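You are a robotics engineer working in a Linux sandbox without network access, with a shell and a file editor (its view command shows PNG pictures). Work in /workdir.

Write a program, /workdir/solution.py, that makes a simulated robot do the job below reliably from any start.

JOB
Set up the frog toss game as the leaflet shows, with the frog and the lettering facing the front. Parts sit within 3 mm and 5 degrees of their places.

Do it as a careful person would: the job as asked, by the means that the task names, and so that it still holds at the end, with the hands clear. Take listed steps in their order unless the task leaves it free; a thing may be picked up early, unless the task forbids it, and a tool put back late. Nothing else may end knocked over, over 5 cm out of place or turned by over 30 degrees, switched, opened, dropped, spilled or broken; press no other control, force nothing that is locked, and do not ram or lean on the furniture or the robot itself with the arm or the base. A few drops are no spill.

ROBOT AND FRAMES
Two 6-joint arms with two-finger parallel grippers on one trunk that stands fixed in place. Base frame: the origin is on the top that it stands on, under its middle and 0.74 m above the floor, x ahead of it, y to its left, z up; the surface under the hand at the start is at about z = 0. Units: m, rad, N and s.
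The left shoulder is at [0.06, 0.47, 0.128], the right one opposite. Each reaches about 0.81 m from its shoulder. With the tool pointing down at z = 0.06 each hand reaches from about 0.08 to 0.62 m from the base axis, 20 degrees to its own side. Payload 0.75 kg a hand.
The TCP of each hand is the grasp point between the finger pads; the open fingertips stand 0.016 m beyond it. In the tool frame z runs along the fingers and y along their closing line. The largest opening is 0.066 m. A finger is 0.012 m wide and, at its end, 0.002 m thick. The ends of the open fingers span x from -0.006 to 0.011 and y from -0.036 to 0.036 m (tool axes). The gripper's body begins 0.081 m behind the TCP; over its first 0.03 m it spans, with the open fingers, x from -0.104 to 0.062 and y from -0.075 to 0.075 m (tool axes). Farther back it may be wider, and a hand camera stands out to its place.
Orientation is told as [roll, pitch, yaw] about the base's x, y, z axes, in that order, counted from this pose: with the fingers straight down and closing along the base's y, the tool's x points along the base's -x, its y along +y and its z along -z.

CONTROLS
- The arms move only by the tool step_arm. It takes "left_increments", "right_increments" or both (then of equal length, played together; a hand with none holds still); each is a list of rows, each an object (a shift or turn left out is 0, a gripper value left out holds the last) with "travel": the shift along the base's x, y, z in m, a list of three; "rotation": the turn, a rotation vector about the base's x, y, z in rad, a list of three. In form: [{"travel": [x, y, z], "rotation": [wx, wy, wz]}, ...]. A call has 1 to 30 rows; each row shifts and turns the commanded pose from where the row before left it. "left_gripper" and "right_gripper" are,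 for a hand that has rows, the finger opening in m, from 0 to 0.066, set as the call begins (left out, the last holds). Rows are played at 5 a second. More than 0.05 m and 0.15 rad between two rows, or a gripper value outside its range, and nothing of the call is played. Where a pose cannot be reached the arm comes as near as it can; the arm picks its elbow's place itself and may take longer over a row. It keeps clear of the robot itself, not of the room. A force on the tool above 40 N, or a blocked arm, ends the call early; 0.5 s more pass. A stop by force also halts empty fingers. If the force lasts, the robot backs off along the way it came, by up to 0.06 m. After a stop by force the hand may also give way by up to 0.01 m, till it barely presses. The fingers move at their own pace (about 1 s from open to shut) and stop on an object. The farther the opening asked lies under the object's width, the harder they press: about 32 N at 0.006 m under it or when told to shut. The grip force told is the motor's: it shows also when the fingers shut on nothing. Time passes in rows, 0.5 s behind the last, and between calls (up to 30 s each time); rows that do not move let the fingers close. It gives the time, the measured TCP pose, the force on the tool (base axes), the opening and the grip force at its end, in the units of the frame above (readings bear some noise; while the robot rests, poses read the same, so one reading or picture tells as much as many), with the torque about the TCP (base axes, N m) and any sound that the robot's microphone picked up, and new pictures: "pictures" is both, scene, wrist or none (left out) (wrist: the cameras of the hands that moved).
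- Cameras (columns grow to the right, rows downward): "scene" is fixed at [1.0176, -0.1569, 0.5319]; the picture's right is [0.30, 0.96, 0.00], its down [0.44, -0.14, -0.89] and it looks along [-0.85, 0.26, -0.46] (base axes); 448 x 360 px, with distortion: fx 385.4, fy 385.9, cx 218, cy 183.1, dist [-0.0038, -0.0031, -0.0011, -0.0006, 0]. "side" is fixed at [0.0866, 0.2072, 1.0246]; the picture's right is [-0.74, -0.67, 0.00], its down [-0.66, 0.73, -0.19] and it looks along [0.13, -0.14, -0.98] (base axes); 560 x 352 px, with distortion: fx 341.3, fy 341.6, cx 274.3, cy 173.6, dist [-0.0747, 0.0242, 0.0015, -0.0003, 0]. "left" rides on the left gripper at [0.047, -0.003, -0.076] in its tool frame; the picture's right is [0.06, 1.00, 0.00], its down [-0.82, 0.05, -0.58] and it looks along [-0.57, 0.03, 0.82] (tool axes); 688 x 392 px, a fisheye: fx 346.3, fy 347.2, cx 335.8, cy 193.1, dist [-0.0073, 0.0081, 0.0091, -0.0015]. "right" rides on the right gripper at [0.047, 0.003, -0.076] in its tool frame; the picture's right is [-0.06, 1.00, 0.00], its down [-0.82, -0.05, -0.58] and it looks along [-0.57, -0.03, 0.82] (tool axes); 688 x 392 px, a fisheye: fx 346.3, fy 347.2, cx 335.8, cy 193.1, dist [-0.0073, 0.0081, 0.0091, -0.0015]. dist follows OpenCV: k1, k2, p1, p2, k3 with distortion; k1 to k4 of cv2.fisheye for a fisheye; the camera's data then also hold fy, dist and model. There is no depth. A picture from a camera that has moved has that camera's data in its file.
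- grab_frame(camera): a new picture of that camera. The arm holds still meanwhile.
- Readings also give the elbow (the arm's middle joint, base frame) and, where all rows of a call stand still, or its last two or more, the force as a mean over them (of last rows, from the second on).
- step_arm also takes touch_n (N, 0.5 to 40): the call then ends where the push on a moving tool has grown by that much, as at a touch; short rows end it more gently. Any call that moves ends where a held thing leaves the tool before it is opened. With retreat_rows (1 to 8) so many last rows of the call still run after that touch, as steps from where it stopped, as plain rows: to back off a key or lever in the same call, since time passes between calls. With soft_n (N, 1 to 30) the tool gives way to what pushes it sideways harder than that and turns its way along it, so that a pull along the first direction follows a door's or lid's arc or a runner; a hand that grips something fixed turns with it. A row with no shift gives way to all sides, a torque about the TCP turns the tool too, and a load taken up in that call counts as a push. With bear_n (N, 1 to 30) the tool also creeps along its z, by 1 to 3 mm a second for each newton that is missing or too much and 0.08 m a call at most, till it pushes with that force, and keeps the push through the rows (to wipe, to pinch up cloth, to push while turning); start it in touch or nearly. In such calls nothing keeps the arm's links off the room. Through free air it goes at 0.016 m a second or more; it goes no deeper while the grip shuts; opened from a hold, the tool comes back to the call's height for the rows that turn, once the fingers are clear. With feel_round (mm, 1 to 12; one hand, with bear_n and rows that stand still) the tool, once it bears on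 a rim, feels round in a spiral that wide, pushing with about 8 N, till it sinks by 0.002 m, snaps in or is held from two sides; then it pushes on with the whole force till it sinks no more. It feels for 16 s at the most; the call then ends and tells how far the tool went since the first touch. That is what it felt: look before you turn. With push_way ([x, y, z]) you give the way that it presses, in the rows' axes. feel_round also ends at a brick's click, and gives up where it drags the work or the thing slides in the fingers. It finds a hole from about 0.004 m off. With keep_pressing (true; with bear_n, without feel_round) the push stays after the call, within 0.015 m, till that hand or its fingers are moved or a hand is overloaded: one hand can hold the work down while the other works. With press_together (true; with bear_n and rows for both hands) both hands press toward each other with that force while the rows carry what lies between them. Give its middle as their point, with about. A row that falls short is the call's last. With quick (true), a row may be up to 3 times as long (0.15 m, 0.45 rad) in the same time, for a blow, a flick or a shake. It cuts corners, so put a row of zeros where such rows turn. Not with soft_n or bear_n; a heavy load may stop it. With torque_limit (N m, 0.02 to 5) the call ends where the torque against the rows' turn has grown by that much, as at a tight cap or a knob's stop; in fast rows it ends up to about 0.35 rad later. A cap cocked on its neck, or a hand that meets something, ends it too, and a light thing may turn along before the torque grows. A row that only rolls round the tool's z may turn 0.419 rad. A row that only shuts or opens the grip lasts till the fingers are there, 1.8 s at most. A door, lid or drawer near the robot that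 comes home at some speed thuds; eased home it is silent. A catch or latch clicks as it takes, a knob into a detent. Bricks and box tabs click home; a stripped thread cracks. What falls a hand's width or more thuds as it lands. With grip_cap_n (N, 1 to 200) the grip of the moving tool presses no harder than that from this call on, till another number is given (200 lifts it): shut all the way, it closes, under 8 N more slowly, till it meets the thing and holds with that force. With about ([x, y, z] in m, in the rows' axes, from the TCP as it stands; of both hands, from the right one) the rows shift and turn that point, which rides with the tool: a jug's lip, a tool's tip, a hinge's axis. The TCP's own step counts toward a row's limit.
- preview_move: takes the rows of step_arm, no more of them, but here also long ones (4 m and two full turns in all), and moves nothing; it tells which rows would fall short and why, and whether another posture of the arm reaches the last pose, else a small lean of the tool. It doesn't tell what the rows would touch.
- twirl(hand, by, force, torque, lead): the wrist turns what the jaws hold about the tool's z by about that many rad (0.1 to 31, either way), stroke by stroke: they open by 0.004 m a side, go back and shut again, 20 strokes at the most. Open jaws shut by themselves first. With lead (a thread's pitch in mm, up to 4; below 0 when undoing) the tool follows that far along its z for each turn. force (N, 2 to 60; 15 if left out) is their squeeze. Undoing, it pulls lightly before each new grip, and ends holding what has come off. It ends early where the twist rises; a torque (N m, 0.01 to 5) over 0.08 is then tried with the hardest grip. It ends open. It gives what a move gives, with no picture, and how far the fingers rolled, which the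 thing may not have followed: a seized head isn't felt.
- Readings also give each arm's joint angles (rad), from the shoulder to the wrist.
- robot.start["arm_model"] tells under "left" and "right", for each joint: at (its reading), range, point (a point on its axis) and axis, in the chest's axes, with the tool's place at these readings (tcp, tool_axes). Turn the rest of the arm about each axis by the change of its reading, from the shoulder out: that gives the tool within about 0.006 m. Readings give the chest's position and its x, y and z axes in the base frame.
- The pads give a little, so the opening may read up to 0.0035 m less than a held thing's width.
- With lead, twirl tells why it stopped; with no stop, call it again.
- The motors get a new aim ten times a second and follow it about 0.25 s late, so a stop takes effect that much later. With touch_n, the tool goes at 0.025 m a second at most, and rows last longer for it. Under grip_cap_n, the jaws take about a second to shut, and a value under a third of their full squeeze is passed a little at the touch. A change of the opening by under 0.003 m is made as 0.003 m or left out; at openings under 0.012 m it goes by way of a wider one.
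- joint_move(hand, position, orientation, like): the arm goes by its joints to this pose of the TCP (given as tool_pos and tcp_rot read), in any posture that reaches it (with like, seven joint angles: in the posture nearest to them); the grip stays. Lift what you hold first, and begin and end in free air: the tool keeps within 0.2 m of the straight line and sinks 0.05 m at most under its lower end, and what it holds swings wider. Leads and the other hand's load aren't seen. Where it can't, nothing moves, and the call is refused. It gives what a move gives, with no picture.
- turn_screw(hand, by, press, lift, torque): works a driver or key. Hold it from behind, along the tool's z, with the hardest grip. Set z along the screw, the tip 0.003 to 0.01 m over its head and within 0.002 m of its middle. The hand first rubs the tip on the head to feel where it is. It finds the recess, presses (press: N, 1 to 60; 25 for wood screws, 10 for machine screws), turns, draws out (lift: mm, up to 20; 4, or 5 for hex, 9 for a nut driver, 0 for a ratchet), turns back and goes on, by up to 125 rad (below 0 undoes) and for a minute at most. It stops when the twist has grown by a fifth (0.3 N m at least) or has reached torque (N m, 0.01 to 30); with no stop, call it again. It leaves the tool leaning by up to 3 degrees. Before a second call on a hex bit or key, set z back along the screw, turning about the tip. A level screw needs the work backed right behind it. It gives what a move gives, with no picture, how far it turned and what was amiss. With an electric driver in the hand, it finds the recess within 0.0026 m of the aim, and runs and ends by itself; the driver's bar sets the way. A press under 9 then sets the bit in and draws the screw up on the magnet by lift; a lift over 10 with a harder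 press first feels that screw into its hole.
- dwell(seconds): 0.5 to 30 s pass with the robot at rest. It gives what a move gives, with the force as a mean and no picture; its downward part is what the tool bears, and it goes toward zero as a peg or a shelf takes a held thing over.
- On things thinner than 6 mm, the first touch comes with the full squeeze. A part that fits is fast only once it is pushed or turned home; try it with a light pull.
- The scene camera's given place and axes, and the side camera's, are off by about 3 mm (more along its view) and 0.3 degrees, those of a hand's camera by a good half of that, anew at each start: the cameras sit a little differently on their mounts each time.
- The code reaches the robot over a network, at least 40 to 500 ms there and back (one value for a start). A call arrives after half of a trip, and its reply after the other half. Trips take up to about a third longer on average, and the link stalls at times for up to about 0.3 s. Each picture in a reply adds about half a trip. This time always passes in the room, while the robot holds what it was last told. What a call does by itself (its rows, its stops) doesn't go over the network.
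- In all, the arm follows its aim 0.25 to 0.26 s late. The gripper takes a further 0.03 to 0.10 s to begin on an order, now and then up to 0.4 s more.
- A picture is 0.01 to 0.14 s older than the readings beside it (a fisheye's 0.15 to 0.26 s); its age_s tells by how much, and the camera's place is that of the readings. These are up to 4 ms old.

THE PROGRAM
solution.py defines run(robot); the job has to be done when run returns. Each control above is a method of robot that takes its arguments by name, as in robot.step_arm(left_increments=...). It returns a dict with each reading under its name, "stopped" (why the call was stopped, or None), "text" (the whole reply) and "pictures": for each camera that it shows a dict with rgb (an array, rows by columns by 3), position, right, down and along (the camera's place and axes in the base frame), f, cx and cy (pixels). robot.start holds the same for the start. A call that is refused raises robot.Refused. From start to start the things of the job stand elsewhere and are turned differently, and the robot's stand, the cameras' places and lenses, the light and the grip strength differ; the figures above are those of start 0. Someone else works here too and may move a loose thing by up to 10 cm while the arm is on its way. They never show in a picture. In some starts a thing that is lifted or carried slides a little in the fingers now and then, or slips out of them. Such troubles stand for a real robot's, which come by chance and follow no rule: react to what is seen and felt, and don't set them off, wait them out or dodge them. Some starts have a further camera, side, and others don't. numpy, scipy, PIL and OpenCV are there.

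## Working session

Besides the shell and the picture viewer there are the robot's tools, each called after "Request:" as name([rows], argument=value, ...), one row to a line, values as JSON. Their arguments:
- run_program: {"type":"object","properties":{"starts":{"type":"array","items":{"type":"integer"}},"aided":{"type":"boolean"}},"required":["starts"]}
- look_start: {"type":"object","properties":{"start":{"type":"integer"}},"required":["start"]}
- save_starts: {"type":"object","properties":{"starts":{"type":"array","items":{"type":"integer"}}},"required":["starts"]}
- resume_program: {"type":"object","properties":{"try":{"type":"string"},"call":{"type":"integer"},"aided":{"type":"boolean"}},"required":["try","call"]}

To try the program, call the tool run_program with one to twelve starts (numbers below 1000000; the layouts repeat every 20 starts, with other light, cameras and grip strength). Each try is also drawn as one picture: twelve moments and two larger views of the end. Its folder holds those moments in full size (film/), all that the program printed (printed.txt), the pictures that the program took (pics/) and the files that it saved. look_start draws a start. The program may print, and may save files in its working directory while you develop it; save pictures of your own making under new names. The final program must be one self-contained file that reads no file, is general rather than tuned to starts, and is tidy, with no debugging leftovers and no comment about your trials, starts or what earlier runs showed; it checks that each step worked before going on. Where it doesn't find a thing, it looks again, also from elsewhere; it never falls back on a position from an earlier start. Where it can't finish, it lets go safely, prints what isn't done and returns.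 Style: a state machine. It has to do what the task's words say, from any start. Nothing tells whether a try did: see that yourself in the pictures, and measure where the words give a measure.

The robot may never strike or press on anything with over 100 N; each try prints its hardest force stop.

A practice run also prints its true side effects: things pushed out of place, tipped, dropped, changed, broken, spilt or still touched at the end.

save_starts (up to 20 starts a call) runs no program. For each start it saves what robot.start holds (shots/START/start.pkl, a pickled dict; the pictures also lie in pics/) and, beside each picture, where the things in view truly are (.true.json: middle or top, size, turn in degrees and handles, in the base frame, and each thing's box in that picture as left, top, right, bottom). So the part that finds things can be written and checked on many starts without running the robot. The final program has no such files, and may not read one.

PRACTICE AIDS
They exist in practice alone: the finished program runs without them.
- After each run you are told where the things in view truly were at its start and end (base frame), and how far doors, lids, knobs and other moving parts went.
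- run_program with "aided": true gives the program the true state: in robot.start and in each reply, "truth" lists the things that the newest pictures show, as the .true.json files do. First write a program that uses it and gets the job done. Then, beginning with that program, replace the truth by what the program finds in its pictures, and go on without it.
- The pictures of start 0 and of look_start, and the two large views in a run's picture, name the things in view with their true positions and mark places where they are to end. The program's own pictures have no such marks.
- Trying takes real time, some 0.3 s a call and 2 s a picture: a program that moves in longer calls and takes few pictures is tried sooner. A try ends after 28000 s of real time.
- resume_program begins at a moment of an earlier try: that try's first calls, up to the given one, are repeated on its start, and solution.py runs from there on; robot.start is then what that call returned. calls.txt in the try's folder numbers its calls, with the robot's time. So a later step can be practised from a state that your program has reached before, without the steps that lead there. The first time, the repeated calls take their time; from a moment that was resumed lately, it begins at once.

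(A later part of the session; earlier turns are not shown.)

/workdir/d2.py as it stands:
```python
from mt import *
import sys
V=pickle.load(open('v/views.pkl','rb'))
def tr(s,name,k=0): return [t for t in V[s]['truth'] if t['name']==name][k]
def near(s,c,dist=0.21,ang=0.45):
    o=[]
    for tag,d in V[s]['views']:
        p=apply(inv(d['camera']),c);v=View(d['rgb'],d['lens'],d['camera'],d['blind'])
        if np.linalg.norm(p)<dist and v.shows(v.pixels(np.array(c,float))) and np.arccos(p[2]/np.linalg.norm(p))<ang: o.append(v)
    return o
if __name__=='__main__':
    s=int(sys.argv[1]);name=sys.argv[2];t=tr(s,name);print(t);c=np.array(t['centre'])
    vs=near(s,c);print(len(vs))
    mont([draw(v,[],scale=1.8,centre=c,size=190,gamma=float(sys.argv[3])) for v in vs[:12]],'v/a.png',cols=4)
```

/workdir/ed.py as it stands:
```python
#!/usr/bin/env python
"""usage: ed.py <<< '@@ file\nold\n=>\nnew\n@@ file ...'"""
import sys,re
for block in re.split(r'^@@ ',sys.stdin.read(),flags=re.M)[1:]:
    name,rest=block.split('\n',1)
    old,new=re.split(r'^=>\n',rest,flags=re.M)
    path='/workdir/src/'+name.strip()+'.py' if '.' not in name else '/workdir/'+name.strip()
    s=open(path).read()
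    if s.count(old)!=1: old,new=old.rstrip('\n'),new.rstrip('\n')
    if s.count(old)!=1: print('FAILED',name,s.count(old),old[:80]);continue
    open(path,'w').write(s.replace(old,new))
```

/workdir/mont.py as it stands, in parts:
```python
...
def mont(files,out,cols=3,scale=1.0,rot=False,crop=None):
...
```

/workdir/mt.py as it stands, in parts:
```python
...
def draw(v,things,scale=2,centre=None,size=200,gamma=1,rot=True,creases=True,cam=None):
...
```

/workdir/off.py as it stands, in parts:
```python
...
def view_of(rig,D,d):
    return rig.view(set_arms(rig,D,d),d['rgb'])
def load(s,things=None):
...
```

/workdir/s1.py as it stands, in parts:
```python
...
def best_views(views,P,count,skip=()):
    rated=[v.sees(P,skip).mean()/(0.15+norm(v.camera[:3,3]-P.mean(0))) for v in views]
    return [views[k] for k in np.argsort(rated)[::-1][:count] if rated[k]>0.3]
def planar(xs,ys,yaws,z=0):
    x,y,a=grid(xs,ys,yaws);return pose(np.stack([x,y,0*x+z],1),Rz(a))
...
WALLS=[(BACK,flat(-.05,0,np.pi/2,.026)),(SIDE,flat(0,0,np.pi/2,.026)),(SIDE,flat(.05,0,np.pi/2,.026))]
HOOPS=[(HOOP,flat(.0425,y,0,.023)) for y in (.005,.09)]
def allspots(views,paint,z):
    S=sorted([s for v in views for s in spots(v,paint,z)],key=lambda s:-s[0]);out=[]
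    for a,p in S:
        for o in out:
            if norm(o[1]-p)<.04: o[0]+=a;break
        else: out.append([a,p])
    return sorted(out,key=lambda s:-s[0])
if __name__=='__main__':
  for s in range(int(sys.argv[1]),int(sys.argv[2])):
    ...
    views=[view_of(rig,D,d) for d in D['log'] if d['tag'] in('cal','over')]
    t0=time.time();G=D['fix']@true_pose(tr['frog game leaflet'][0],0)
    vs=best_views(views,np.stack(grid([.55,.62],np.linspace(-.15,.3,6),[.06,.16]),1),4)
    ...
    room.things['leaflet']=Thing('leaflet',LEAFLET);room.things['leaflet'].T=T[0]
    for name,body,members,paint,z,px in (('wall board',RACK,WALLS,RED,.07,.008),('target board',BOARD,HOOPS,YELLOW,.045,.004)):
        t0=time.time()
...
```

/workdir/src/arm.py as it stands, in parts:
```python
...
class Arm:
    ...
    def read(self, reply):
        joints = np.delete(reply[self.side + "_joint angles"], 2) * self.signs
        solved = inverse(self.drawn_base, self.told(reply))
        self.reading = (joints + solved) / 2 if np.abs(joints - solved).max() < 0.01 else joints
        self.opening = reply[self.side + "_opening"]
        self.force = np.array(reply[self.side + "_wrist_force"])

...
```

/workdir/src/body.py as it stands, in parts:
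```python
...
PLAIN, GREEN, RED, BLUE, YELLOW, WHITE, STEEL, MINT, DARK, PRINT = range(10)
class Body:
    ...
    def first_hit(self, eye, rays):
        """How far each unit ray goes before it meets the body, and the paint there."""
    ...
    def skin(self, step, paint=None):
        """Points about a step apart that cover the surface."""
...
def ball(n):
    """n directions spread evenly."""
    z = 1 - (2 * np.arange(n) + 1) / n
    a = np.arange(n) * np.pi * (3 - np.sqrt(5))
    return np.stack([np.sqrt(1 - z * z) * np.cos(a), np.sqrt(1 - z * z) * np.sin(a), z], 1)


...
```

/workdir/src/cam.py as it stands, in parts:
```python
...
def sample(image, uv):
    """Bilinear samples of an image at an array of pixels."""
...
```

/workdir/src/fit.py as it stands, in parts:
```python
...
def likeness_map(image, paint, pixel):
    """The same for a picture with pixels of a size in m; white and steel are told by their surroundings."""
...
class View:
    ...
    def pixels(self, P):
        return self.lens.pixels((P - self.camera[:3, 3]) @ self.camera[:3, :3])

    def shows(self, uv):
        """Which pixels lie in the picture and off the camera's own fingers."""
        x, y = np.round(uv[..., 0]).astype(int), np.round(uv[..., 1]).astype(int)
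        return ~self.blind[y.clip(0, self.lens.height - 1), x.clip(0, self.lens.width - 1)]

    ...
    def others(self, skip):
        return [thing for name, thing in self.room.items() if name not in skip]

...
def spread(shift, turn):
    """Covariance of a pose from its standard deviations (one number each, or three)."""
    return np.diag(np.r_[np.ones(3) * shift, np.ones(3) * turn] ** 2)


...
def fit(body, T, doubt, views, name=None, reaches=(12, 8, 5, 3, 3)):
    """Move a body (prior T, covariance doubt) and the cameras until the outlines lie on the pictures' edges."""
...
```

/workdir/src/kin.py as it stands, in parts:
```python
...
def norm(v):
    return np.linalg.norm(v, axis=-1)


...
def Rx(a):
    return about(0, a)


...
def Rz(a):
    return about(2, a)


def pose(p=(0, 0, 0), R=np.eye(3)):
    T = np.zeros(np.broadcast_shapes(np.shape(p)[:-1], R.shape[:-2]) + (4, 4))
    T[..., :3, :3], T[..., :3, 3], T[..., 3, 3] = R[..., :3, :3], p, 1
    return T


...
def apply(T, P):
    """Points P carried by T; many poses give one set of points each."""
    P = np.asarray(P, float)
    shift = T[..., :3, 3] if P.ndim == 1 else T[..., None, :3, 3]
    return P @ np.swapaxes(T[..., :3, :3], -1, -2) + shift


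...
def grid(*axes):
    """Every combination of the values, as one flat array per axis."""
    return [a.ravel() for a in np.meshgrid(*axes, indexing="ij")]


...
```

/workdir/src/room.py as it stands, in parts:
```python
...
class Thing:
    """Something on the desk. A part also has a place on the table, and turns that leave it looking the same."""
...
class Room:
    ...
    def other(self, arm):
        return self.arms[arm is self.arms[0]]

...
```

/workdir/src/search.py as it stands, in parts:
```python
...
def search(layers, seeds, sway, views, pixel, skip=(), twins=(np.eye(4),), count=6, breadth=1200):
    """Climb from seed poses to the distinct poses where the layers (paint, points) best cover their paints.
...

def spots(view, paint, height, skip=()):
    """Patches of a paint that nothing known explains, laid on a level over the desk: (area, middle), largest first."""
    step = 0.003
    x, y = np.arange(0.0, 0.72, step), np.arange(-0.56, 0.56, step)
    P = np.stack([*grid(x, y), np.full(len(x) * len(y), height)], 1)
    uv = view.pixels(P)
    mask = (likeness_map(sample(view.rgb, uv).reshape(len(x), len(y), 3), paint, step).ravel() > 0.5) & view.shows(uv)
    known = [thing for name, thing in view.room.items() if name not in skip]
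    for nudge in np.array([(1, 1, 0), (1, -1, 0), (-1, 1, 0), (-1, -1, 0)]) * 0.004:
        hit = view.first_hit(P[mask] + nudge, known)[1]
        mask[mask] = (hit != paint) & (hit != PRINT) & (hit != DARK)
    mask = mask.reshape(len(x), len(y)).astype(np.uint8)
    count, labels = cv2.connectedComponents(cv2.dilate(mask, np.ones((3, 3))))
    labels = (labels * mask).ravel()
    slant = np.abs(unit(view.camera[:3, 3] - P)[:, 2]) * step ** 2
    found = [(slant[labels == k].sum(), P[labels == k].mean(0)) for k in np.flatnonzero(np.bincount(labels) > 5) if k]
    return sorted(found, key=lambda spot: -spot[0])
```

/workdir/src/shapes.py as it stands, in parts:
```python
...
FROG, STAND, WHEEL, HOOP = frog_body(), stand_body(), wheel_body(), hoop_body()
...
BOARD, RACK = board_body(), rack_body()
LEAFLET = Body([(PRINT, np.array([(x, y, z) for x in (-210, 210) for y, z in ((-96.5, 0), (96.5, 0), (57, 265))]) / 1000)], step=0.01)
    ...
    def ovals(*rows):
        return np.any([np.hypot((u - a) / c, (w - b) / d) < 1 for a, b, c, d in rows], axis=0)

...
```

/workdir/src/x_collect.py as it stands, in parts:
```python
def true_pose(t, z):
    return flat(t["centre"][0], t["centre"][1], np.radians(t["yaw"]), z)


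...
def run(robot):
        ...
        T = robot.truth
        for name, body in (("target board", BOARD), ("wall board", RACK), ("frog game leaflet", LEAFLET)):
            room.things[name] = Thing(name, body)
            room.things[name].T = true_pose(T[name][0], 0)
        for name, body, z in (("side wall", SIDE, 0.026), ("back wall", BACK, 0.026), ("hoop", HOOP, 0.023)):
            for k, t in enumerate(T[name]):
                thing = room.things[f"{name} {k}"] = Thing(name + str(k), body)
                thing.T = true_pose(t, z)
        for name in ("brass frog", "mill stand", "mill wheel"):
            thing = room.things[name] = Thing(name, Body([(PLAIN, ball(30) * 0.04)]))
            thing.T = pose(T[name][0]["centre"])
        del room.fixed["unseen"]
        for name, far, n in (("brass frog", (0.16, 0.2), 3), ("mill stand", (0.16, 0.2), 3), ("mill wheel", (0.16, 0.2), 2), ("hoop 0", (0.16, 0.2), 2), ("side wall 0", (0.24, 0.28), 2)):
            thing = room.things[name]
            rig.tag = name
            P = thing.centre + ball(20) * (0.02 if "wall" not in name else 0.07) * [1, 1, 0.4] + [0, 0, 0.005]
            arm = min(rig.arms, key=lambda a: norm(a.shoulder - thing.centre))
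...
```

```bash
cd /workdir && cat > o1.py <<'EOF'
from off import *
ims=[]
for s in (10,14,15):
    D,rig=load(s);views=[view_of(rig,D,d) for d in D['log']]
    x,y=np.arange(1.0,-.3,-.003),np.arange(.8,-.8,-.003);P=np.stack([*grid(x,y),np.zeros(len(x)*len(y))],1);C=[]
    for v in views:
        uv=v.pixels(P);c=sample(v.rgb,uv);c[~v.shows(uv)]=np.nan;C.append(c)
    im=np.nan_to_num(np.nanmedian(C,0)).reshape(len(x),len(y),3)[...,::-1].astype(np.uint8).copy()
    for a in np.arange(-.2,1,.2): im[int((1-a)/.003),::4]=(0,0,255)
    for a in np.arange(-.6,.8,.2): im[::4,int((.8-a)/.003)]=(0,0,255)
    ims.append(im)
mont(ims,'v/a.png',cols=3)
EOF
python o1.py 2>/dev/null
```

```text
(no output)
```

View /workdir/v/a.png

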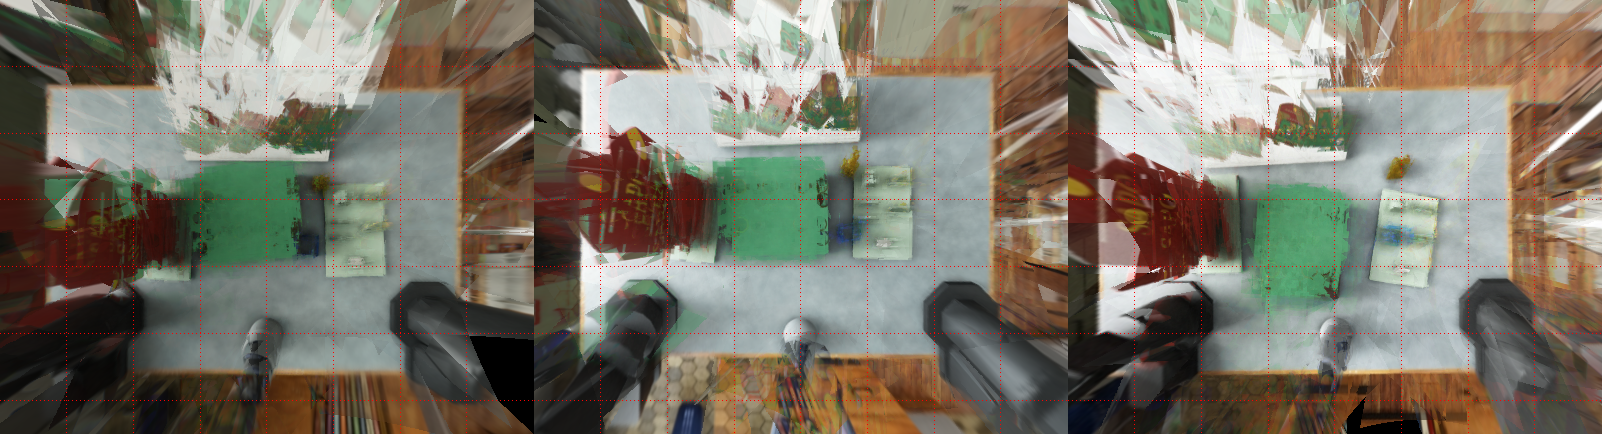

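```bash
cd /workdir && python - <<'EOF'
s=open('src/search.py').read()
a=s.index("def spots(")
s=s[:a]+'''def spots(views, paint, heights, skip=()):
    """Places over the desk where the views agree on a paint that nothing known explains, the clearest first."""
    step = 0.004
    x, y = np.arange(DESK[0, 0], DESK[1, 0], step), np.arange(DESK[0, 1], DESK[1, 1], step)
    found = []
    for height in heights:
        P = np.stack(grid(x, y, [height]), 1)
        pixels = [view.pixels(P) for view in views]
        seen = np.array([view.shows(uv) for view, uv in zip(views, pixels)])
        shown = np.array([likeness_map(sample(view.rgb, uv).reshape(len(x), len(y), 3), paint, step).ravel() > 0.5
                          for view, uv in zip(views, pixels)])
        seen &= np.sum(shown & seen, 0) > 0.2 * np.sum(seen, 0)
        for view, free in zip(views, seen):
            eye, Q = view.camera[:3, 3], P[free]
            far, hit = view.first_hit(Q, view.others(skip))
            landing = (eye + (Q - eye) * eye[2] / max(eye[2] - height, 1e-3))[:, :2]
            on_desk = np.all((landing > DESK[0] - 0.03) & (landing < DESK[1] + 0.03), 1)
            free[free] = (far > norm(Q - eye)) & ~np.isin(hit, (paint, RED, PRINT, DARK)) & (on_desk | np.isfinite(far))
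        vote = np.sum(shown & seen, 0) / (np.sum(seen, 0) + 1)
        mask = np.uint8(vote > 0.4).reshape(len(x), len(y))
        labels = (cv2.connectedComponents(cv2.dilate(mask, np.ones((3, 3))))[1] * mask).ravel()
        found += [(np.sum(vote[labels == k] ** 3), P[labels == k].mean(0)) for k in np.flatnonzero(np.bincount(labels) > 3) if k]
    places = []
    for _, place in sorted(found, key=lambda spot: -spot[0]):
        if all(norm(place[:2] - other[:2]) > 0.035 for other in places):
            places.append(place)
    return places
'''
open('src/search.py','w').write(s)
EOF
./ed.py <<'EOF'
@@ shapes
TOP = 0.062
=>
DESK = np.array([(0.02, -0.52), (0.68, 0.56)])
TOP = 0.062
@@ shapes
    green = ovals(*[(a, 202, 38, 22) for a in (-147, -48, 53, 154)], (-150, 50, 36, 20), (-48, 50, 34, 20),
                  (52, 67, 30, 16), (156, 67, 44, 38))
    return [(GREEN, P[green]), (RED, P[ovals((-135, 93, 30, 12), (60, 99, 30, 14))])]
=>
    return [(GREEN, P[ovals((-147, 202, 38, 22), (52, 67, 30, 16), (156, 67, 44, 38))]),
            (RED, P[ovals((-135, 93, 30, 12), (60, 99, 30, 14))])]
@@ s1.py
        for a,p in allspots(views,paint,z)[:3]:
=>
        for p in spots(views,paint,[z])[:3]:
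@@ s1.py
(.55,.62]
=>
(.55,.62]
@@ s1.py
RED,.07,.008),('target board',BOARD,HOOPS,YELLOW,.045,.004)
=>
RED,.06,.008),('target board',BOARD,HOOPS,YELLOW,.05,.004)
@@ s1.py
[.06,.16]),1),4)
=>
[.06,.16]),1),6)
EOF
export OMP_NUM_THREADS=1; (python s1.py 0 10 & python s1.py 10 20; wait) 2>&1 | sort -n
```

```text
FAILED s1.py 0 (.55,.62]
 0 leaf [21.  0. -0.] [-0.  4. 16.] 1.2s | wall [0.75, 0.15, 0.4, 0.09] [ 2.  1. -0. -2.] 1.1s | targ [0.11, 0.07, 0.14, 0.08] [158.  72.  -1. 493.] | targ [0.88, 0.37, 0.22, 0.2] [ -2.  -1.  -0. -10.] 1.5s
 1 leaf [18.  2.  1.] [-3.  5. 13.] 1.1s | wall [0.79, 0.15, 0.27, 0.19] [ 0.  1. -1. -7.] 1.1s | targ [0.16, 0.17, 0.09, 0.09] [ 107.   27.   -1. 1497.] | targ [0.25, 0.82, 0.23, 0.27] [-1.  0. -0.  5.] 1.5s
 2 leaf [21.  1. -1.] [ -2.   6. -30.] 1.0s | wall [0.83, 0.17, 0.25, 0.12] [ 1. -0.  0.  1.] 1.1s | targ [0.16, 0.15, 0.08, 0.21] [  137.   245.    -2. -1640.] | targ [0.42, 0.95, 0.51, 0.28] [ -1.  -1.  -0. -11.] 1.5s
 3 leaf [14. -2. -2.] [-4.  1.  3.] 1.1s | wall [0.75, 0.42, 0.12, 0.19] [-1. -0. -1. -1.] 1.1s | targ [0.18, 0.19, 0.16, 0.15] [  190.   105.    -1. -2440.] | targ [0.26, 0.81, 0.2, 0.2] [-2. -0. -1. -3.] 1.6s
 4 leaf [12. -1. -1.] [-6.  5.  9.] 1.0s | wall [0.77, 0.14, 0.12, 0.18] [ 0.  3. -1.  3.] 1.1s | targ [0.14, 0.2, 0.08, 0.2] [  73.   98.   -0. -110.] | targ [0.82, 0.16, 0.14, 0.1] [ 0. -3. -1.  9.] 1.5s
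 5 leaf [7. 0. 0.] [-2.  4. -7.] 1.0s | wall [0.67, 0.15, 0.24, 0.14] [ 2.  1. -2. -1.] 1.1s | targ [0.22, 0.2, 0.13, 0.19] [ 101.   36.   -1. 1745.] | targ [0.85, 0.29, 0.16, 0.11] [ -2.   1.  -1. -15.] 1.5s
 6 leaf [22.  1. -1.] [-4.  8. -9.] 1.2s | wall [0.76, 0.39, 0.17, 0.19] [-1.  2. -2. -2.] 1.1s | targ [0.45, 0.16, 0.44, 0.19] [  102.   -77.    -0. -3132.] | targ [0.92, 0.45, 0.25, 0.26] [-0. -0. -1.  9.] 1.6s
 7 leaf [21.  1.  1.] [-2.  3.  1.] 1.0s | wall [0.73, 0.57, 0.49, 0.17] [ 1. -0. -1. -0.] 1.1s | targ [0.2, 0.15, 0.2, 0.21] [ 119.  218.   -1. -993.] | targ [0.19, 0.18, 0.11, 0.12] [-117. -449.   -0. 2243.] | targ [0.89, 0.3, 0.23, 0.43] [ 0. -1. -1. -4.] 1.8s
 8 leaf [19. -2. -2.] [-6.  6. 31.] 1.2s | wall [0.8, 0.21, 0.14, 0.21] [-1.  1. -2. -5.] 1.1s | targ [0.44, 0.19, 0.19, 0.81] [ 2. -2. -0. 11.] 0.8s
 9 leaf [21. -1. -1.] [-3.  5. -4.] 1.1s | wall [0.78, 0.24, 0.21, 0.18] [-0.  1. -1.  4.] 1.1s | targ [0.85, 0.34, 0.37, 0.27] [ 1. -2. -0. -0.] 0.9s
10 leaf [21.  3. -1.] [-2.  4.  3.] 1.2s | wall [0.8, 0.1, 0.17, 0.45] [-1.  2. -2. -4.] 1.1s | targ [0.23, 0.22, 0.15, 0.13] [  85.   90.   -1. 1680.] | targ [0.87, 0.3, 0.14, 0.23] [-2. -0.  0. -5.] 1.5s
11 leaf [21.  1. -0.] [-3.  6. 18.] 1.0s | wall [0.8, 0.37, 0.14, 0.19] [-0.  0. -1. 12.] 1.1s | targ [0.2, 0.13, 0.13, 0.14] [ 57.  54.   0. 282.] | targ [0.12, 0.19, 0.34, 0.92] [ 1. -2. -1. 10.] 1.6s
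12 leaf [28.  4.  0.] [ -3.   2. -12.] 1.1s | wall [0.81, 0.42, 0.16, 0.12] [ 2.  1. -2. -0.] 1.1s | targ [0.15, 0.17, 0.12, 0.21] [  88.   41.   -2. 1589.] | targ [0.97, 0.35, 0.13, 0.13] [-1. -1.  0. -6.] 1.6s
13 leaf [19.  1. -1.] [-0.  5. 17.] 1.1s | wall [0.75, 0.18, 0.25, 0.31] [ 1.  1. -1.  3.] 1.1s | targ [0.31, 0.87, 0.31, 0.22] [ 0. -1. -0. -6.] 0.9s
14 leaf [16.  3.  2.] [-6.  4.  5.] 1.1s | wall [0.72, 0.21, 0.12, 0.11] [ 2.  1. -3. -1.] 1.1s | targ [0.17, 0.18, 0.15, 0.21] [  159.   190.    -0. -1509.] | targ [0.25, 0.81, 0.16, 0.12] [-1. -1. -1. -7.] 1.5s
15 leaf [16.  0. -1.] [-7.  8.  8.] 1.1s | wall [0.84, 0.14, 0.38, 0.21] [-3.  1. -1. -6.] 1.2s | targ [0.21, 0.27, 0.19, 0.21] [ 142. -385.    0. 3115.] | targ [0.17, 0.19, 0.13, 0.09] [ 147.  -67.   -2. 1619.] | targ [0.85, 0.27, 0.15, 0.18] [ 2. -1. -1.  6.] 2.1s
16 leaf [21.  0.  0.] [-4.  5.  1.] 1.1s | wall [0.86, 0.16, 0.25, 0.16] [-3. -1. -1.  3.] 1.2s | targ [0.14, 0.2, 0.13, 0.13] [  137.   218.    -2. -1971.] | targ [0.25, 0.2, 0.19, 0.17] [ 113. -384.    1. 3076.] | targ [0.4, 0.95, 0.13, 0.15] [-0.  0. -0. -7.] 2.2s
17 leaf [23.  1. -1.] [-0.  5. -7.] 1.2s | wall [0.83, 0.28, 0.11, 0.13] [-1. -1. -0. -3.] 1.2s | targ [0.22, 0.29, 0.85, 0.37] [-2.  0. -0. -0.] 0.9s
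18 leaf [19. -1. -1.] [-4.  6.  6.] 1.3s | wall [0.83, 0.16, 0.27, 0.24] [-1.  1. -1.  4.] 1.1s | targ [0.21, 0.22, 0.19, 0.15] [ 105.  246.   -1. -614.] | targ [0.16, 0.15, 0.17, 0.17] [  103.  -347.    -0. -2800.] | targ [0.26, 0.28, 0.14, 0.19] [ 301. -222.    0. -218.] 1.5s
19 leaf [27.  2. -1.] [-6.  5. 17.] 1.2s | wall [0.88, 0.41, 0.16, 0.26] [ 0.  1. -1. -3.] 1.2s | targ [0.17, 0.17, 0.21, 0.24] [-0.  0. -1.  0.] 0.9s
```

```bash
cd /workdir && ./ed.py <<'EOF'
@@ search
(landing > DESK[0] - 0.03) & (landing < DESK[1] + 0.03)
=>
(landing > DESK[0]) & (landing < DESK[1])
@@ shapes
    P = (np.outer(u, (1, 0, 0)) + np.outer(w, (0, 0.5, 0.866)) + (0, -96.5, 0)) / 1000
=>
    P = (np.outer(u, (1, 0, 0)) + np.outer(w, (0, 0.5, 0.866)) + (-5, -100, 0)) / 1000
EOF
cat > s2.py <<'EOF'
from s1 import *
def scenery(D,rig):
    tr=D['log'][0]['truth']|D['log'][-1]['truth'];room=rig.room
    def put(name,body,T): room.things[name]=Thing(name,body);room.things[name].T=T
    put('leaflet',LEAFLET,D['fix']@true_pose(tr['frog game leaflet'][0],0))
    for name,body,members in (('wall board',RACK,WALLS),('target board',BOARD,HOOPS)):
        G=D['fix']@true_pose(tr[name][0],0);put(name,body,G)
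        for k,(b,M) in enumerate(members): put(name+str(k),b,G@M)
    return put
ROT=Rotation.random(1500,random_state=0).as_matrix()
if __name__=='__main__':
  ims=[];res={}
  for s in range(int(sys.argv[1]),int(sys.argv[2])):
    D,rig=load(s);put=scenery(D,rig);out=f'{s:2d}'
    for name,body,paint,twins in (('mill stand',STAND,BLUE,[Rz(np.pi)]),('brass frog',FROG,YELLOW,[])):
        ds=[d for d in D['log'] if d['tag']==name];c=apply(D['fix'],ds[-1]['truth'][name][0]['centre']);t0=time.time()
        ov=[view_of(rig,D,d) for d in D['log'] if d['tag'] in('cal','over')]
        sp=spots(ov,paint,(.02,.045,.085));k=np.argmin([norm((p-c)[:2]) for p in sp]);out+=f' | spot {k}/{len(sp)} {((sp[k]-c)*1e3).round()}'
        vs=[view_of(rig,D,d) for d in ds][:int(sys.argv[3])];P=body.skin(.003,paint)
        T,sc=search([(paint,P)],pose(sp[k],ROT)@pose(-P.mean(0)),np.array([.008]*3+[.35]*3),vs,.003,twins=Thing('',body,None,twins).twins)
        t1=time.time()
        Fs=[fit(body,t,spread(.005,.2),vs) for t in T];F=max(Fs,key=lambda F:F.share);put(name,body,F.T);res[s,name]=F.T
        W=apply(F.T,body.corners)
        out+=f' {(sc[:3]*1e4).round(1)} {np.round([f.share for f in Fs],2)} z {W[:,2].min()*1e3:.0f} {t1-t0:.1f}+{time.time()-t1:.1f}s'
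        ims+=[draw(v,[(body,F.T)],scale=1,centre=c,size=170,cam=cam,gamma=.8) for v,cam in list(zip(vs,F.cameras))[:2]]
    print(out,flush=True)
  mont(ims,f'v/a{sys.argv[1]}.png',cols=8);pickle.dump(res,open(f'v/parts{sys.argv[1]}.pkl','wb'))
EOF
export OMP_NUM_THREADS=1; (python s2.py 0 10 3 & python s2.py 10 20 3; wait) 2>&1 | sort -n
```

```text
 0 | spot 0/2 [ -2.  -8. -17.] [11.   7.4  7.1] [0.97 0.36 0.86 0.4  0.37 0.38] z 5 0.7+0.4s | spot 0/5 [ 1. -7. -4.] [13.4 12.6 12.4] [0.84 0.87 0.29 0.29 0.3  0.28] z -0 0.7+0.4s
 1 | spot 0/2 [  2.  -7. -14.] [9.2 7.  6.2] [0.95 0.34 0.37 0.78 0.33 0.23] z -1 0.6+0.4s | spot 0/8 [-2. -3. -1.] [13.2 12.2 12. ] [0.67 0.34 0.28 0.43 0.24 0.21] z -2 0.7+0.4s
 2 | spot 0/1 [-1. -2.  0.] [7.6 5.2 5. ] [0.94 0.31 0.22 0.28 0.3  0.44] z -1 0.6+0.4s | spot 0/6 [-0. -0. -2.] [13.9 13.3 13.1] [0.84 0.84 0.84 0.26 0.28 0.28] z -5 0.7+0.4s
 3 | spot 0/2 [-3.  6.  4.] [8.4 5.7 5.3] [0.94 0.31 0.26 0.33 0.9  0.21] z 10 0.6+0.4s | spot 0/6 [  2.  -6. -16.] [15.2 14.8 14.5] [0.8  0.43 0.35 0.53 0.32 0.47] z 0 0.7+0.4s
 4 | spot 0/1 [ 3. -2.  0.] [6.1 3.9 3.3] [0.87 0.35 0.33 0.38 0.21 0.39] z -0 0.6+0.4s | spot 0/7 [-1.  1. -1.] [13.9 12.9 12.7] [0.82 0.31 0.27 0.22 0.23 0.32] z -2 0.8+0.4s
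 5 | spot 0/3 [-2.  6.  4.] [8.9 6.1 5.7] [0.92 0.33 0.14 0.92 0.29 0.44] z 10 0.6+0.4s | spot 0/4 [-1. -2. -1.] [11.9 11.2 11.2] [0.72 0.72 0.31 0.42 0.49 0.24] z -2 0.8+0.5s
 6 | spot 0/2 [  0.  -1. -14.] [13.1  8.8  8.3] [0.93 0.3  0.37 0.77 0.23 0.76] z -1 0.6+0.4s | spot 0/1 [ 0. -0. -2.] [11.6 11.  10.9] [0.84 0.31 0.27 0.29 0.28 0.3 ] z 10 0.8+0.5s
 7 | spot 0/1 [  2.  -3. -16.] [8.6 6.8 6.6] [0.92 0.27 0.42 0.81 0.45 0.26] z -1 0.6+0.4s | spot 0/7 [ 5. -3. -1.] [12.8 12.2 12. ] [0.8  0.8  0.57 0.49 0.3  0.33] z -2 0.7+0.4s
 8 | spot 0/2 [ 3. -9. -8.] [9.2 6.8 5.1] [0.93 0.42 0.19 0.25 0.78 0.17] z -0 0.6+0.4s | spot 0/9 [ 3. -4. -2.] [11.9 11.2 11.2] [0.75 0.39 0.37 0.27 0.76 0.67] z 10 0.7+0.4s
 9 | spot 0/2 [-1.  4.  4.] [8.6 5.4 5.3] [0.94 0.34 0.28 0.81 0.81 0.22] z 10 0.6+0.3s | spot 0/9 [ 2. -3. -2.] [11.2 10.5 10.4] [0.86 0.5  0.35 0.35 0.35 0.34] z 10 0.8+0.4s
10 | spot 0/1 [-1. -3.  0.] [7.3 5.2 4.9] [0.87 0.38 0.25 0.38 0.26 0.26] z -1 0.7+0.4s | spot 0/5 [  7.  -8. -16.] [14.6 14.1 14. ] [0.73 0.62 0.74 0.27 0.38 0.18] z 0 0.7+0.5s
11 | spot 0/2 [ 3. -1.  4.] [7.5 5.2 4.7] [0.96 0.33 0.27 0.25 0.38 0.83] z 10 0.6+0.4s | spot 0/7 [ 4. -8. -4.] [13.5 13.1 12.3] [0.86 0.85 0.23 0.29 0.26 0.28] z -0 0.7+0.4s
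12 | spot 0/1 [-0. -4.  0.] [9.5 6.6 5.9] [0.93 0.33 0.32 0.9  0.33 0.39] z -0 0.6+0.4s | spot 0/4 [ 2. -3. -1.] [11.5 10.7 10.6] [0.76 0.28 0.29 0.29 0.28 0.28] z -3 0.7+0.4s
13 | spot 0/1 [  2.  -6. -20.] [11.3  8.2  7.9] [0.94 0.23 0.34 0.77 0.77 0.76] z 9 0.5+0.3s | spot 0/7 [-0. -3. -2.] [11.  10.4 10.3] [0.88 0.35 0.37 0.26 0.32 0.3 ] z 11 0.7+0.4s
14 | spot 0/1 [  1.  -5. -14.] [10.8  8.3  7.8] [0.91 0.37 0.81 0.42 0.3  0.38] z -0 0.6+0.4s | spot 0/5 [  6.  -4. -16.] [13.  12.2 12.2] [0.8  0.26 0.36 0.32 0.38 0.81] z -0 0.8+0.5s
15 | spot 0/1 [-1.  8.  4.] [5.8 4.7 4.2] [0.92 0.83 0.4  0.4  0.28 0.27] z 10 0.6+0.4s | spot 0/6 [ 1.  0. -1.] [12.2 11.6 11.2] [0.82 0.81 0.22 0.33 0.53 0.32] z -2 0.8+0.4s
16 | spot 0/2 [-1.  6.  4.] [8.7 6.5 6.1] [0.97 0.4  0.36 0.37 0.26 0.43] z 11 0.6+0.4s | spot 0/5 [ 3. -3. -1.] [13.3 12.5 12.5] [0.79 0.46 0.33 0.58 0.23 0.8 ] z -1 0.8+0.5s
17 | spot 0/1 [-2.  3.  4.] [8.2 6.5 5.9] [0.97 0.41 0.3  0.79 0.97 0.29] z 10 0.6+0.4s | spot 0/5 [ 2. -5. -2.] [12.9 12.4 12.2] [0.86 0.33 0.42 0.31 0.35 0.3 ] z 10 0.7+0.4s
18 | spot 0/2 [ 3. -9. -8.] [10.4  7.2  5.8] [0.93 0.43 0.27 0.34 0.24 0.44] z 0 0.6+0.4s | spot 0/3 [ 2. -1. -2.] [14.2 13.3 13.3] [0.86 0.33 0.33 0.34 0.36 0.22] z -3 0.7+0.4s
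19 | spot 0/1 [ 0. -2.  0.] [8.2 5.6 5.2] [0.95 0.33 0.28 0.26 0.27 0.28] z -0 0.6+0.3s | spot 0/3 [ 1.  1. -2.] [13.3 12.5 12.3] [0.93 0.38 0.34 0.92 0.27 0.38] z 11 0.8+0.5s
```

View /workdir/v/a0.png

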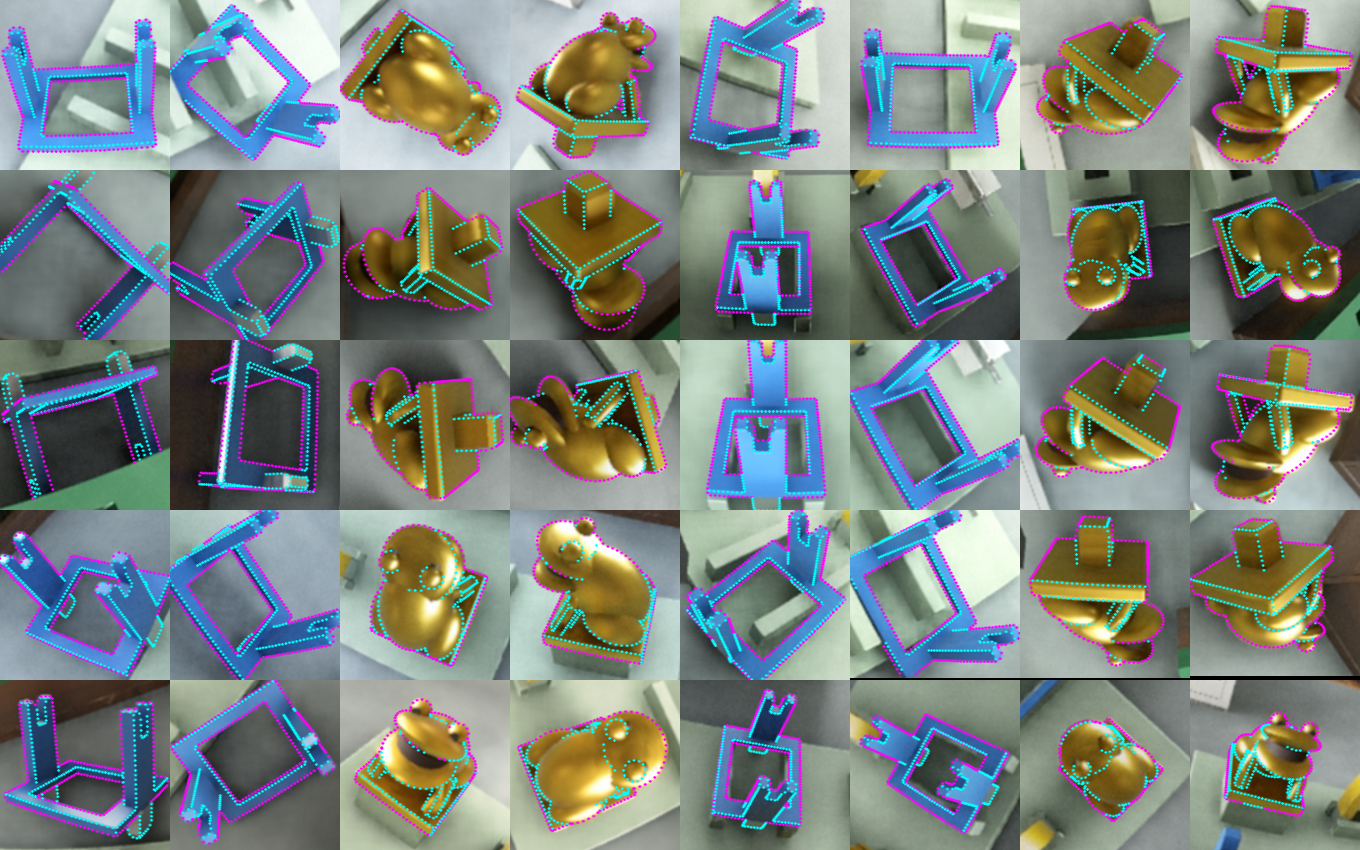

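```bash
cd /workdir; cat m_frog.py | head -40; echo ------; cat m_wheel.py | head -30; echo -----; head -30 m_stand.py
```

```text
from d2 import *
P=dict(px=21,py0=-22,py1=22,ph=6,pw=13,pd=14,by=5,bz=24,bx=15,bl=22,bh=16,ba=-30,ly=-15,lz=33,lx=18,ll=15,lh=4,la=0,uy=-13,uz=46,ux=18,ul=17,uh=5,ua=-20,
 ex=9,ey=-10,ez=53,er=5,hx=16,hy=8,hz=12,hw=7,hl=14,hh=7,ha=0,ax=13,ay=-10,az=28,fx=15,fy=-16,fr=3,mx=12,my=-14,pt=1.5,pl=3)
def spec(p,arg=None):
    r=np.radians
    H=[(YELLOW,box((-p['px'],p['px']),(p['py0'],p['py1']),(0,p['ph']))),(YELLOW,peg(0,0,p['pw'],p['pw'],p['pd'],p['pt'],p['pl']))]
    B=[egg(YELLOW,(0,p['by'],p['bz']),(p['bx'],p['bl'],p['bh']),r(p['ba'])),egg(YELLOW,(0,p['ly'],p['lz']),(p['lx'],p['ll'],p['lh']),r(p['la'])),egg(YELLOW,(0,p['uy'],p['uz']),(p['ux'],p['ul'],p['uh']),r(p['ua']))]
    for s in(-1,1):
        B+=[egg(YELLOW,(s*p['ex'],p['ey'],p['ez']),(p['er'],)*3),egg(YELLOW,(s*p['hx'],p['hy'],p['hz']),(p['hw'],p['hl'],p['hh']),r(p['ha']))]
        H+=[(YELLOW,rod((s*p['ax'],p['ay'],p['az']),(s*p['fx'],p['fy'],p['ph']),p['fr'],6))]
    H+=[(PLAIN,rod((0,p['my'],33),(0,p['my'],45),p['mx'],10))]
    return H,B
if __name__=='__main__':
    G=[]
    for s in (10,9):
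        t=tr(s,'brass frog');print(t);vs=near(s,t['centre'])
        for v in vs:v.doubt=spread(0.0007,0.003)
        G.append(dict(T=true_pose(t,t['foot_top_z'][1]-0.058)@pose((0,0.005,0)),doubt=spread(0.003,[.003,.003,.02]),views=vs))
    p=fit_shape(spec,P,{'*':2,'ba':10,'la':8,'ua':8,'ha':8,'pw':0,'pd':0,'pt':0,'pl':0},G,(12,10,8,6,5,4,3,3,3))
    for g in G: print(g['T'][:3,3]*1e3,np.degrees(yaw_of(g['T'])))
    b=G[0]['body'];print(b.corners.min(0)*1e3,b.corners.max(0)*1e3)
    mont([draw(v,[(g['body'],g['T'])],scale=1.8,centre=apply(g['T'],b.middle),size=190,gamma=.8,cam=c) for g in G for v,c in list(zip(g['views'],g['fit'].cameras))[1:7]],'v/a.png',cols=4)
------
from d2 import *
P=dict(r=19,t=1,l=20,hr=4.5,hl=23,ar=2.3,al=36)
def spec(p,arg=None):
    H=[(WHITE,box((-p['l'],p['l']),(-p['r'],p['r']),(-p['t'],p['t']))@Rx(a)) for a in(np.pi/4,-np.pi/4)]
    H+=[(PLAIN,rod((-p['hl'],0,0),(p['hl'],0,0),p['hr'],12)),(PLAIN,rod((-p['al'],0,0),(p['al'],0,0),p['ar'],12))]
    return H,()
if __name__=='__main__':
    G=[]
    for s in (10,9):
        t=tr(s,'mill wheel');vs=near(s,t['centre'])[:14];print(t)
        for v in vs:v.doubt=spread(0.0007,0.003)
        T=true_pose(t)
        G.append(dict(T=T,doubt=spread(0.003,.03),views=vs))
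    p=fit_shape(spec,P,{'*':1.5},G,(10,8,6,5,4,3,3,3,3))
    for g in G: print(g['T'][:3,3]*1e3,np.degrees(yaw_of(g['T'])))
    b=G[0]['body'];print(b.corners.min(0)*1e3,b.corners.max(0)*1e3)
    mont([draw(v,[(g['body'],g['T'])],scale=1.8,centre=apply(g['T'],b.middle),size=170,gamma=1,cam=c) for g in G for v,c in list(zip(g['views'],g['fit'].cameras))[1:5]],'v/b.png',cols=4)
-----
from d2 import *
P=dict(ox=31,oy=26,h=4,ix=21,iy=19,p0=25,p1=31,py=10,pz=46,ny=3.5,nz=36,cy=5.5,cz=43,gx=28,gw=5,gl=11,gd=14,gt=1,ga=3)
def spec(p,arg=None):
    H=[]
    for s in(-1,1):
        H+=[(BLUE,box((s*p['ix'],s*p['ox']),(-p['oy'],p['oy']),(0,p['h']))),(BLUE,box((-p['ox'],p['ox']),(s*p['iy'],s*p['oy']),(0,p['h']))),
            (BLUE,box((s*p['p0'],s*p['p1']),(-p['py'],p['py']),(p['h'],p['nz']))),(PLAIN,peg(s*p['gx'],0,p['gw'],p['gl'],p['gd'],p['gt'],p['ga']))]
        for t in(-1,1):
            H+=[(BLUE,np.array([(s*x,t*y,z) for x in(p['p0'],p['p1']) for y,z in((p['ny'],p['nz']-1),(p['ny'],p['cz']),(p['cy'],p['pz']),(p['py'],p['pz']),(p['py'],p['nz']-1))])/1000)]
    return H,()
if __name__=='__main__':
    G=[]
    for s in (10,9):
        t=tr(s,'mill stand');vs=near(s,t['centre'])[:14]
        for v in vs:v.doubt=spread(0.0007,0.003)
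        T=true_pose(t)@pose(R=Rx(-np.radians(t['tilt'])))@pose((0,0,-0.016))
        if s==10:
            tb=tr(s,'game table')
            for v in vs:v.room={'t':(TABLE,true_pose(tb,0.062))}
        G.append(dict(T=T,doubt=spread(0.003,.03),views=vs))
    p=fit_shape(spec,P,{'*':1.5,'gx':0.01},G,(10,8,6,5,4,3,3,3,3))
    for g in G: print(g['T'][:3,3]*1e3,np.degrees(yaw_of(g['T'])))
    b=G[0]['body'];print(b.corners.min(0)*1e3,b.corners.max(0)*1e3)
    mont([draw(v,[(g['body'],g['T'])],scale=1.8,centre=apply(g['T'],b.middle),size=190,gamma=.7,cam=c) for g in G for v,c in list(zip(g['views'],g['fit'].cameras))[4:12:2]+list(zip(g['views'],g['fit'].cameras))[5:12:6]],'v/b.png',cols=4)
```

```bash
cd /workdir && cat > s3.py <<'EOF'
from s2 import *
PARTS={**pickle.load(open('v/parts0.pkl','rb')),**pickle.load(open('v/parts10.pkl','rb'))}
def full(s):
    D,rig=load(s);put=scenery(D,rig);put('mill stand',STAND,PARTS[s,'mill stand']);put('brass frog',FROG,PARTS[s,'brass frog']);return D,rig,put
WT=[pose(R=Rz(b)@Rx(a*np.pi/2)) for a in range(4) for b in (0,np.pi)]
if __name__=='__main__':
  ims=[];res={}
  for s in range(int(sys.argv[1]),int(sys.argv[2])):
    D,rig,put=full(s);name='mill wheel';out=f'{s:2d}'
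    ov=[view_of(rig,D,d) for d in D['log'] if d['tag'] in('cal','over')];B=rig.room.things['target board'].T
    c=apply(D['fix'],D['log'][1]['truth'].get(name,D['log'][-1]['truth'][name])[0]['centre'])
    sp=spots(ov,WHITE,(.025,));k=np.argmin([norm((p-c)[:2]) for p in sp]);out+=f' spot {k}/{len(sp)} {((sp[k]-c)*1e3).round()}'
    layers=[(p,WHEEL.skin(.003,p)) for p in (WHITE,STEEL)]
    ds=[d for d in D['log'] if d['tag']==name];c2=apply(D['fix'],ds[-1]['truth'][name][0]['centre'])
    for vs,cc,seeds in ((best_views(ov,apply(B,ball(20)*[.07,.12,0]+[0,0,.03]),3),c,B@planar(np.arange(-.07,.071,.014),np.arange(-.12,.121,.014),np.arange(12)*np.pi/12,.023)),
                     ([view_of(rig,D,d) for d in ds],c2,planar(c2[0]+np.arange(-.04,.041,.01),c2[1]+np.arange(-.04,.041,.01),np.arange(12)*np.pi/12,.023))):
        t0=time.time();T,sc=search(layers,seeds,np.array([.007,.007,0,0,0,.15]),vs,.003,twins=WT)
        Fs=[fit(WHEEL,t,spread(.005,[.03,.03,.2]),vs) for t in T];F=max(Fs,key=lambda F:F.share)
        out+=f' | {(sc[:3]*1e4).round(1)} {np.round([f.share for f in Fs],2)} {((F.T[:3,3]-cc)*1e3).round()} {time.time()-t0:.1f}s'
    res[s,name]=F.T
    ims+=[draw(v,[(WHEEL,F.T)],scale=1.3,centre=c2,size=150,cam=cam,gamma=1.5) for v,cam in list(zip(vs,F.cameras))[:2]]
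    print(out,flush=True)
  mont(ims,f'v/a{sys.argv[1]}.png',cols=8);pickle.dump(res,open(f'v/wheel{sys.argv[1]}.pkl','wb'))
EOF
export OMP_NUM_THREADS=1; (python s3.py 0 10 & python s3.py 10 20; wait) 2>&1 | sort -n
```

```text
 0 spot 0/11 [101.  41.   2.] | [3.9 3.8 3.7] [0.89 0.23 0.18 0.23 0.29 0.29] [-1.  1.  2.] 1.3s | [6.3 3.5 3. ] [0.86 0.34 0.17 0.2  0.15 0.09] [-1.  0.  0.] 0.6s
 1 spot 2/17 [-1. -3.  2.] | [5.2 2.  1.9] [0.94 0.31 0.31 0.25 0.17 0.24] [-0.  0. -0.] 1.2s | [6.1 3.1 3. ] [0.94 0.16 0.26 0.18 0.2  0.28] [-0.  0. -1.] 0.5s
 2 spot 3/16 [-5.  2.  2.] | [5.2 4.9 4.9] [0.19 0.89 0.24 0.41 0.2  0.27] [-3.  0.  1.] 1.2s | [7.3 4.7 4.5] [0.95 0.15 0.15 0.13 0.17 0.12] [-3. -0. -1.] 0.5s
 3 spot 2/20 [-2.  0.  2.] | [7.6 6.  5.2] [0.96 0.96 0.37 0.31 0.65 0.67] [-2.  2. -1.] 1.2s | [8.4 5.8 5.4] [0.95 0.17 0.23 0.16 0.2  0.12] [-1.  1. -2.] 0.6s
 4 spot 2/15 [0. 2. 2.] | [8.3 5.8 5.2] [0.94 0.4  0.3  0.25 0.33 0.39] [ 1. -1.  1.] 1.2s | [8.5 5.7 5.2] [0.91 0.19 0.16 0.22 0.23 0.39] [ 1. -1. -1.] 0.5s
 5 spot 2/12 [-4. 10.  2.] | [7.7 4.9 4.9] [0.94 0.34 0.28 0.31 0.21 0.31] [-1.  2.  0.] 1.2s | [8.9 6.  5.5] [0.96 0.32 0.13 0.18 0.22 0.14] [-1.  1. -1.] 0.6s
 6 spot 18/21 [ 29. -48.   2.] | [6.9 4.8 3.7] [0.95 0.94 0.31 0.34 0.33 0.31] [0. 0. 1.] 1.4s | [9.6 7.4 7.4] [0.94 0.17 0.2  0.47 0.17 0.13] [-0. -0. -1.] 0.6s
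 7 spot 2/21 [ 1. -1.  2.] | [5.4 3.7 3.7] [0.94 0.95 0.2  0.22 0.21 0.21] [-1.  1.  0.] 1.3s | [4.3 3.5 3.1] [0.96 0.26 0.25 0.27 0.21 0.2 ] [-7.  7.  0.] 0.6s
 8 spot 3/21 [ 5. -1.  2.] | [8.2 5.7 5.4] [0.96 0.43 0.3  0.28 0.29 0.28] [ 2. -0.  2.] 1.3s | [8.8 6.2 6.2] [0.94 0.23 0.14 0.19 0.2  0.26] [ 2. -1.  0.] 0.6s
 9 spot 3/18 [1. 1. 2.] | [8.9 8.  7. ] [0.96 0.46 0.44 0.36 0.37 0.3 ] [ 1. -0.  1.] 1.2s | [9.3 6.4 6.4] [0.94 0.25 0.27 0.26 0.25 0.22] [ 1. -1. -1.] 0.5s
10 spot 2/21 [ -6. -16.   2.] | [6.9 5.  4.5] [0.98 0.31 0.33 0.29 0.43 0.46] [-2.  1.  2.] 1.3s | [8.6 5.6 5.3] [0.93 0.2  0.11 0.21 0.13 0.29] [-2.  1. -1.] 0.5s
11 spot 3/21 [-3.  1.  2.] | [5.2 5.  5. ] [0.33 0.27 0.3  0.27 0.48 0.42] [182.  38.   2.] 1.2s | [6.9 3.3 3.2] [0.89 0.2  0.17 0.24 0.21 0.2 ] [ 1.  0. -1.] 0.5s
12 spot 2/13 [0. 7. 2.] | [8.6 6.8 5.2] [0.96 0.96 0.3  0.26 0.27 0.35] [-1. -0.  0.] 1.2s | [8.8 5.4 5.4] [0.94 0.21 0.16 0.29 0.15 0.22] [-1. -1. -1.] 0.5s
13 spot 2/16 [  7. -10.   2.] | [7.2 6.6 6.3] [0.38 0.92 0.23 0.28 0.3  0.21] [0. 0. 1.] 1.2s | [8.4 5.5 5.3] [0.94 0.22 0.22 0.22 0.38 0.13] [ 1. -1. -1.] 0.6s
14 spot 3/24 [-15.  23.   2.] | [4.3 2.7 2.7] [0.96 0.35 0.3  0.23 0.36 0.37] [-2. -0.  1.] 1.1s | [8.8 6.8 5.9] [0.99 0.77 0.24 0.26 0.19 0.22] [-2. -0. -1.] 0.5s
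15 spot 2/26 [1. 4. 2.] | [6.3 6.1 6. ] [0.92 0.39 0.28 0.23 0.3  0.27] [ 1. -0.  0.] 1.2s | [7.5 5.2 4.9] [0.94 0.2  0.19 0.24 0.22 0.12] [ 1. -0. -0.] 0.5s
16 spot 3/15 [ 1. -2.  2.] | [5.8 5.8 5.7] [0.2  0.27 0.29 0.19 0.21 0.18] [140. -27.   0.] 1.2s | [4.2 3.7 3.5] [0.19 0.12 0.11 0.16 0.23 0.2 ] [  8. -11.  -4.] 0.5s
17 spot 0/23 [98. 31.  2.] | [6.8 6.7 6.7] [0.31 0.32 0.41 0.29 0.34 0.3 ] [134.  56.  -1.] 1.3s | [8.7 6.2 5.4] [0.98 0.26 0.21 0.2  0.2  0.1 ] [-1.  1. -0.] 0.5s
18 spot 4/19 [1. 0. 2.] | [5.9 3.6 3.3] [0.96 0.64 0.47 0.41 0.41 0.24] [ 2. -1.  1.] 1.2s | [9.3 6.7 6.3] [0.94 0.22 0.2  0.22 0.18 0.16] [ 2. -1.  0.] 0.5s
19 spot 7/18 [-4.  6.  2.] | [6.  5.7 5.7] [0.38 0.34 0.37 0.22 0.4  0.16] [130. -19.   5.] 1.2s | [6.6 4.3 3.8] [0.93 0.25 0.24 0.17 0.16 0.12] [ 1. -0. -0.] 0.5s
```

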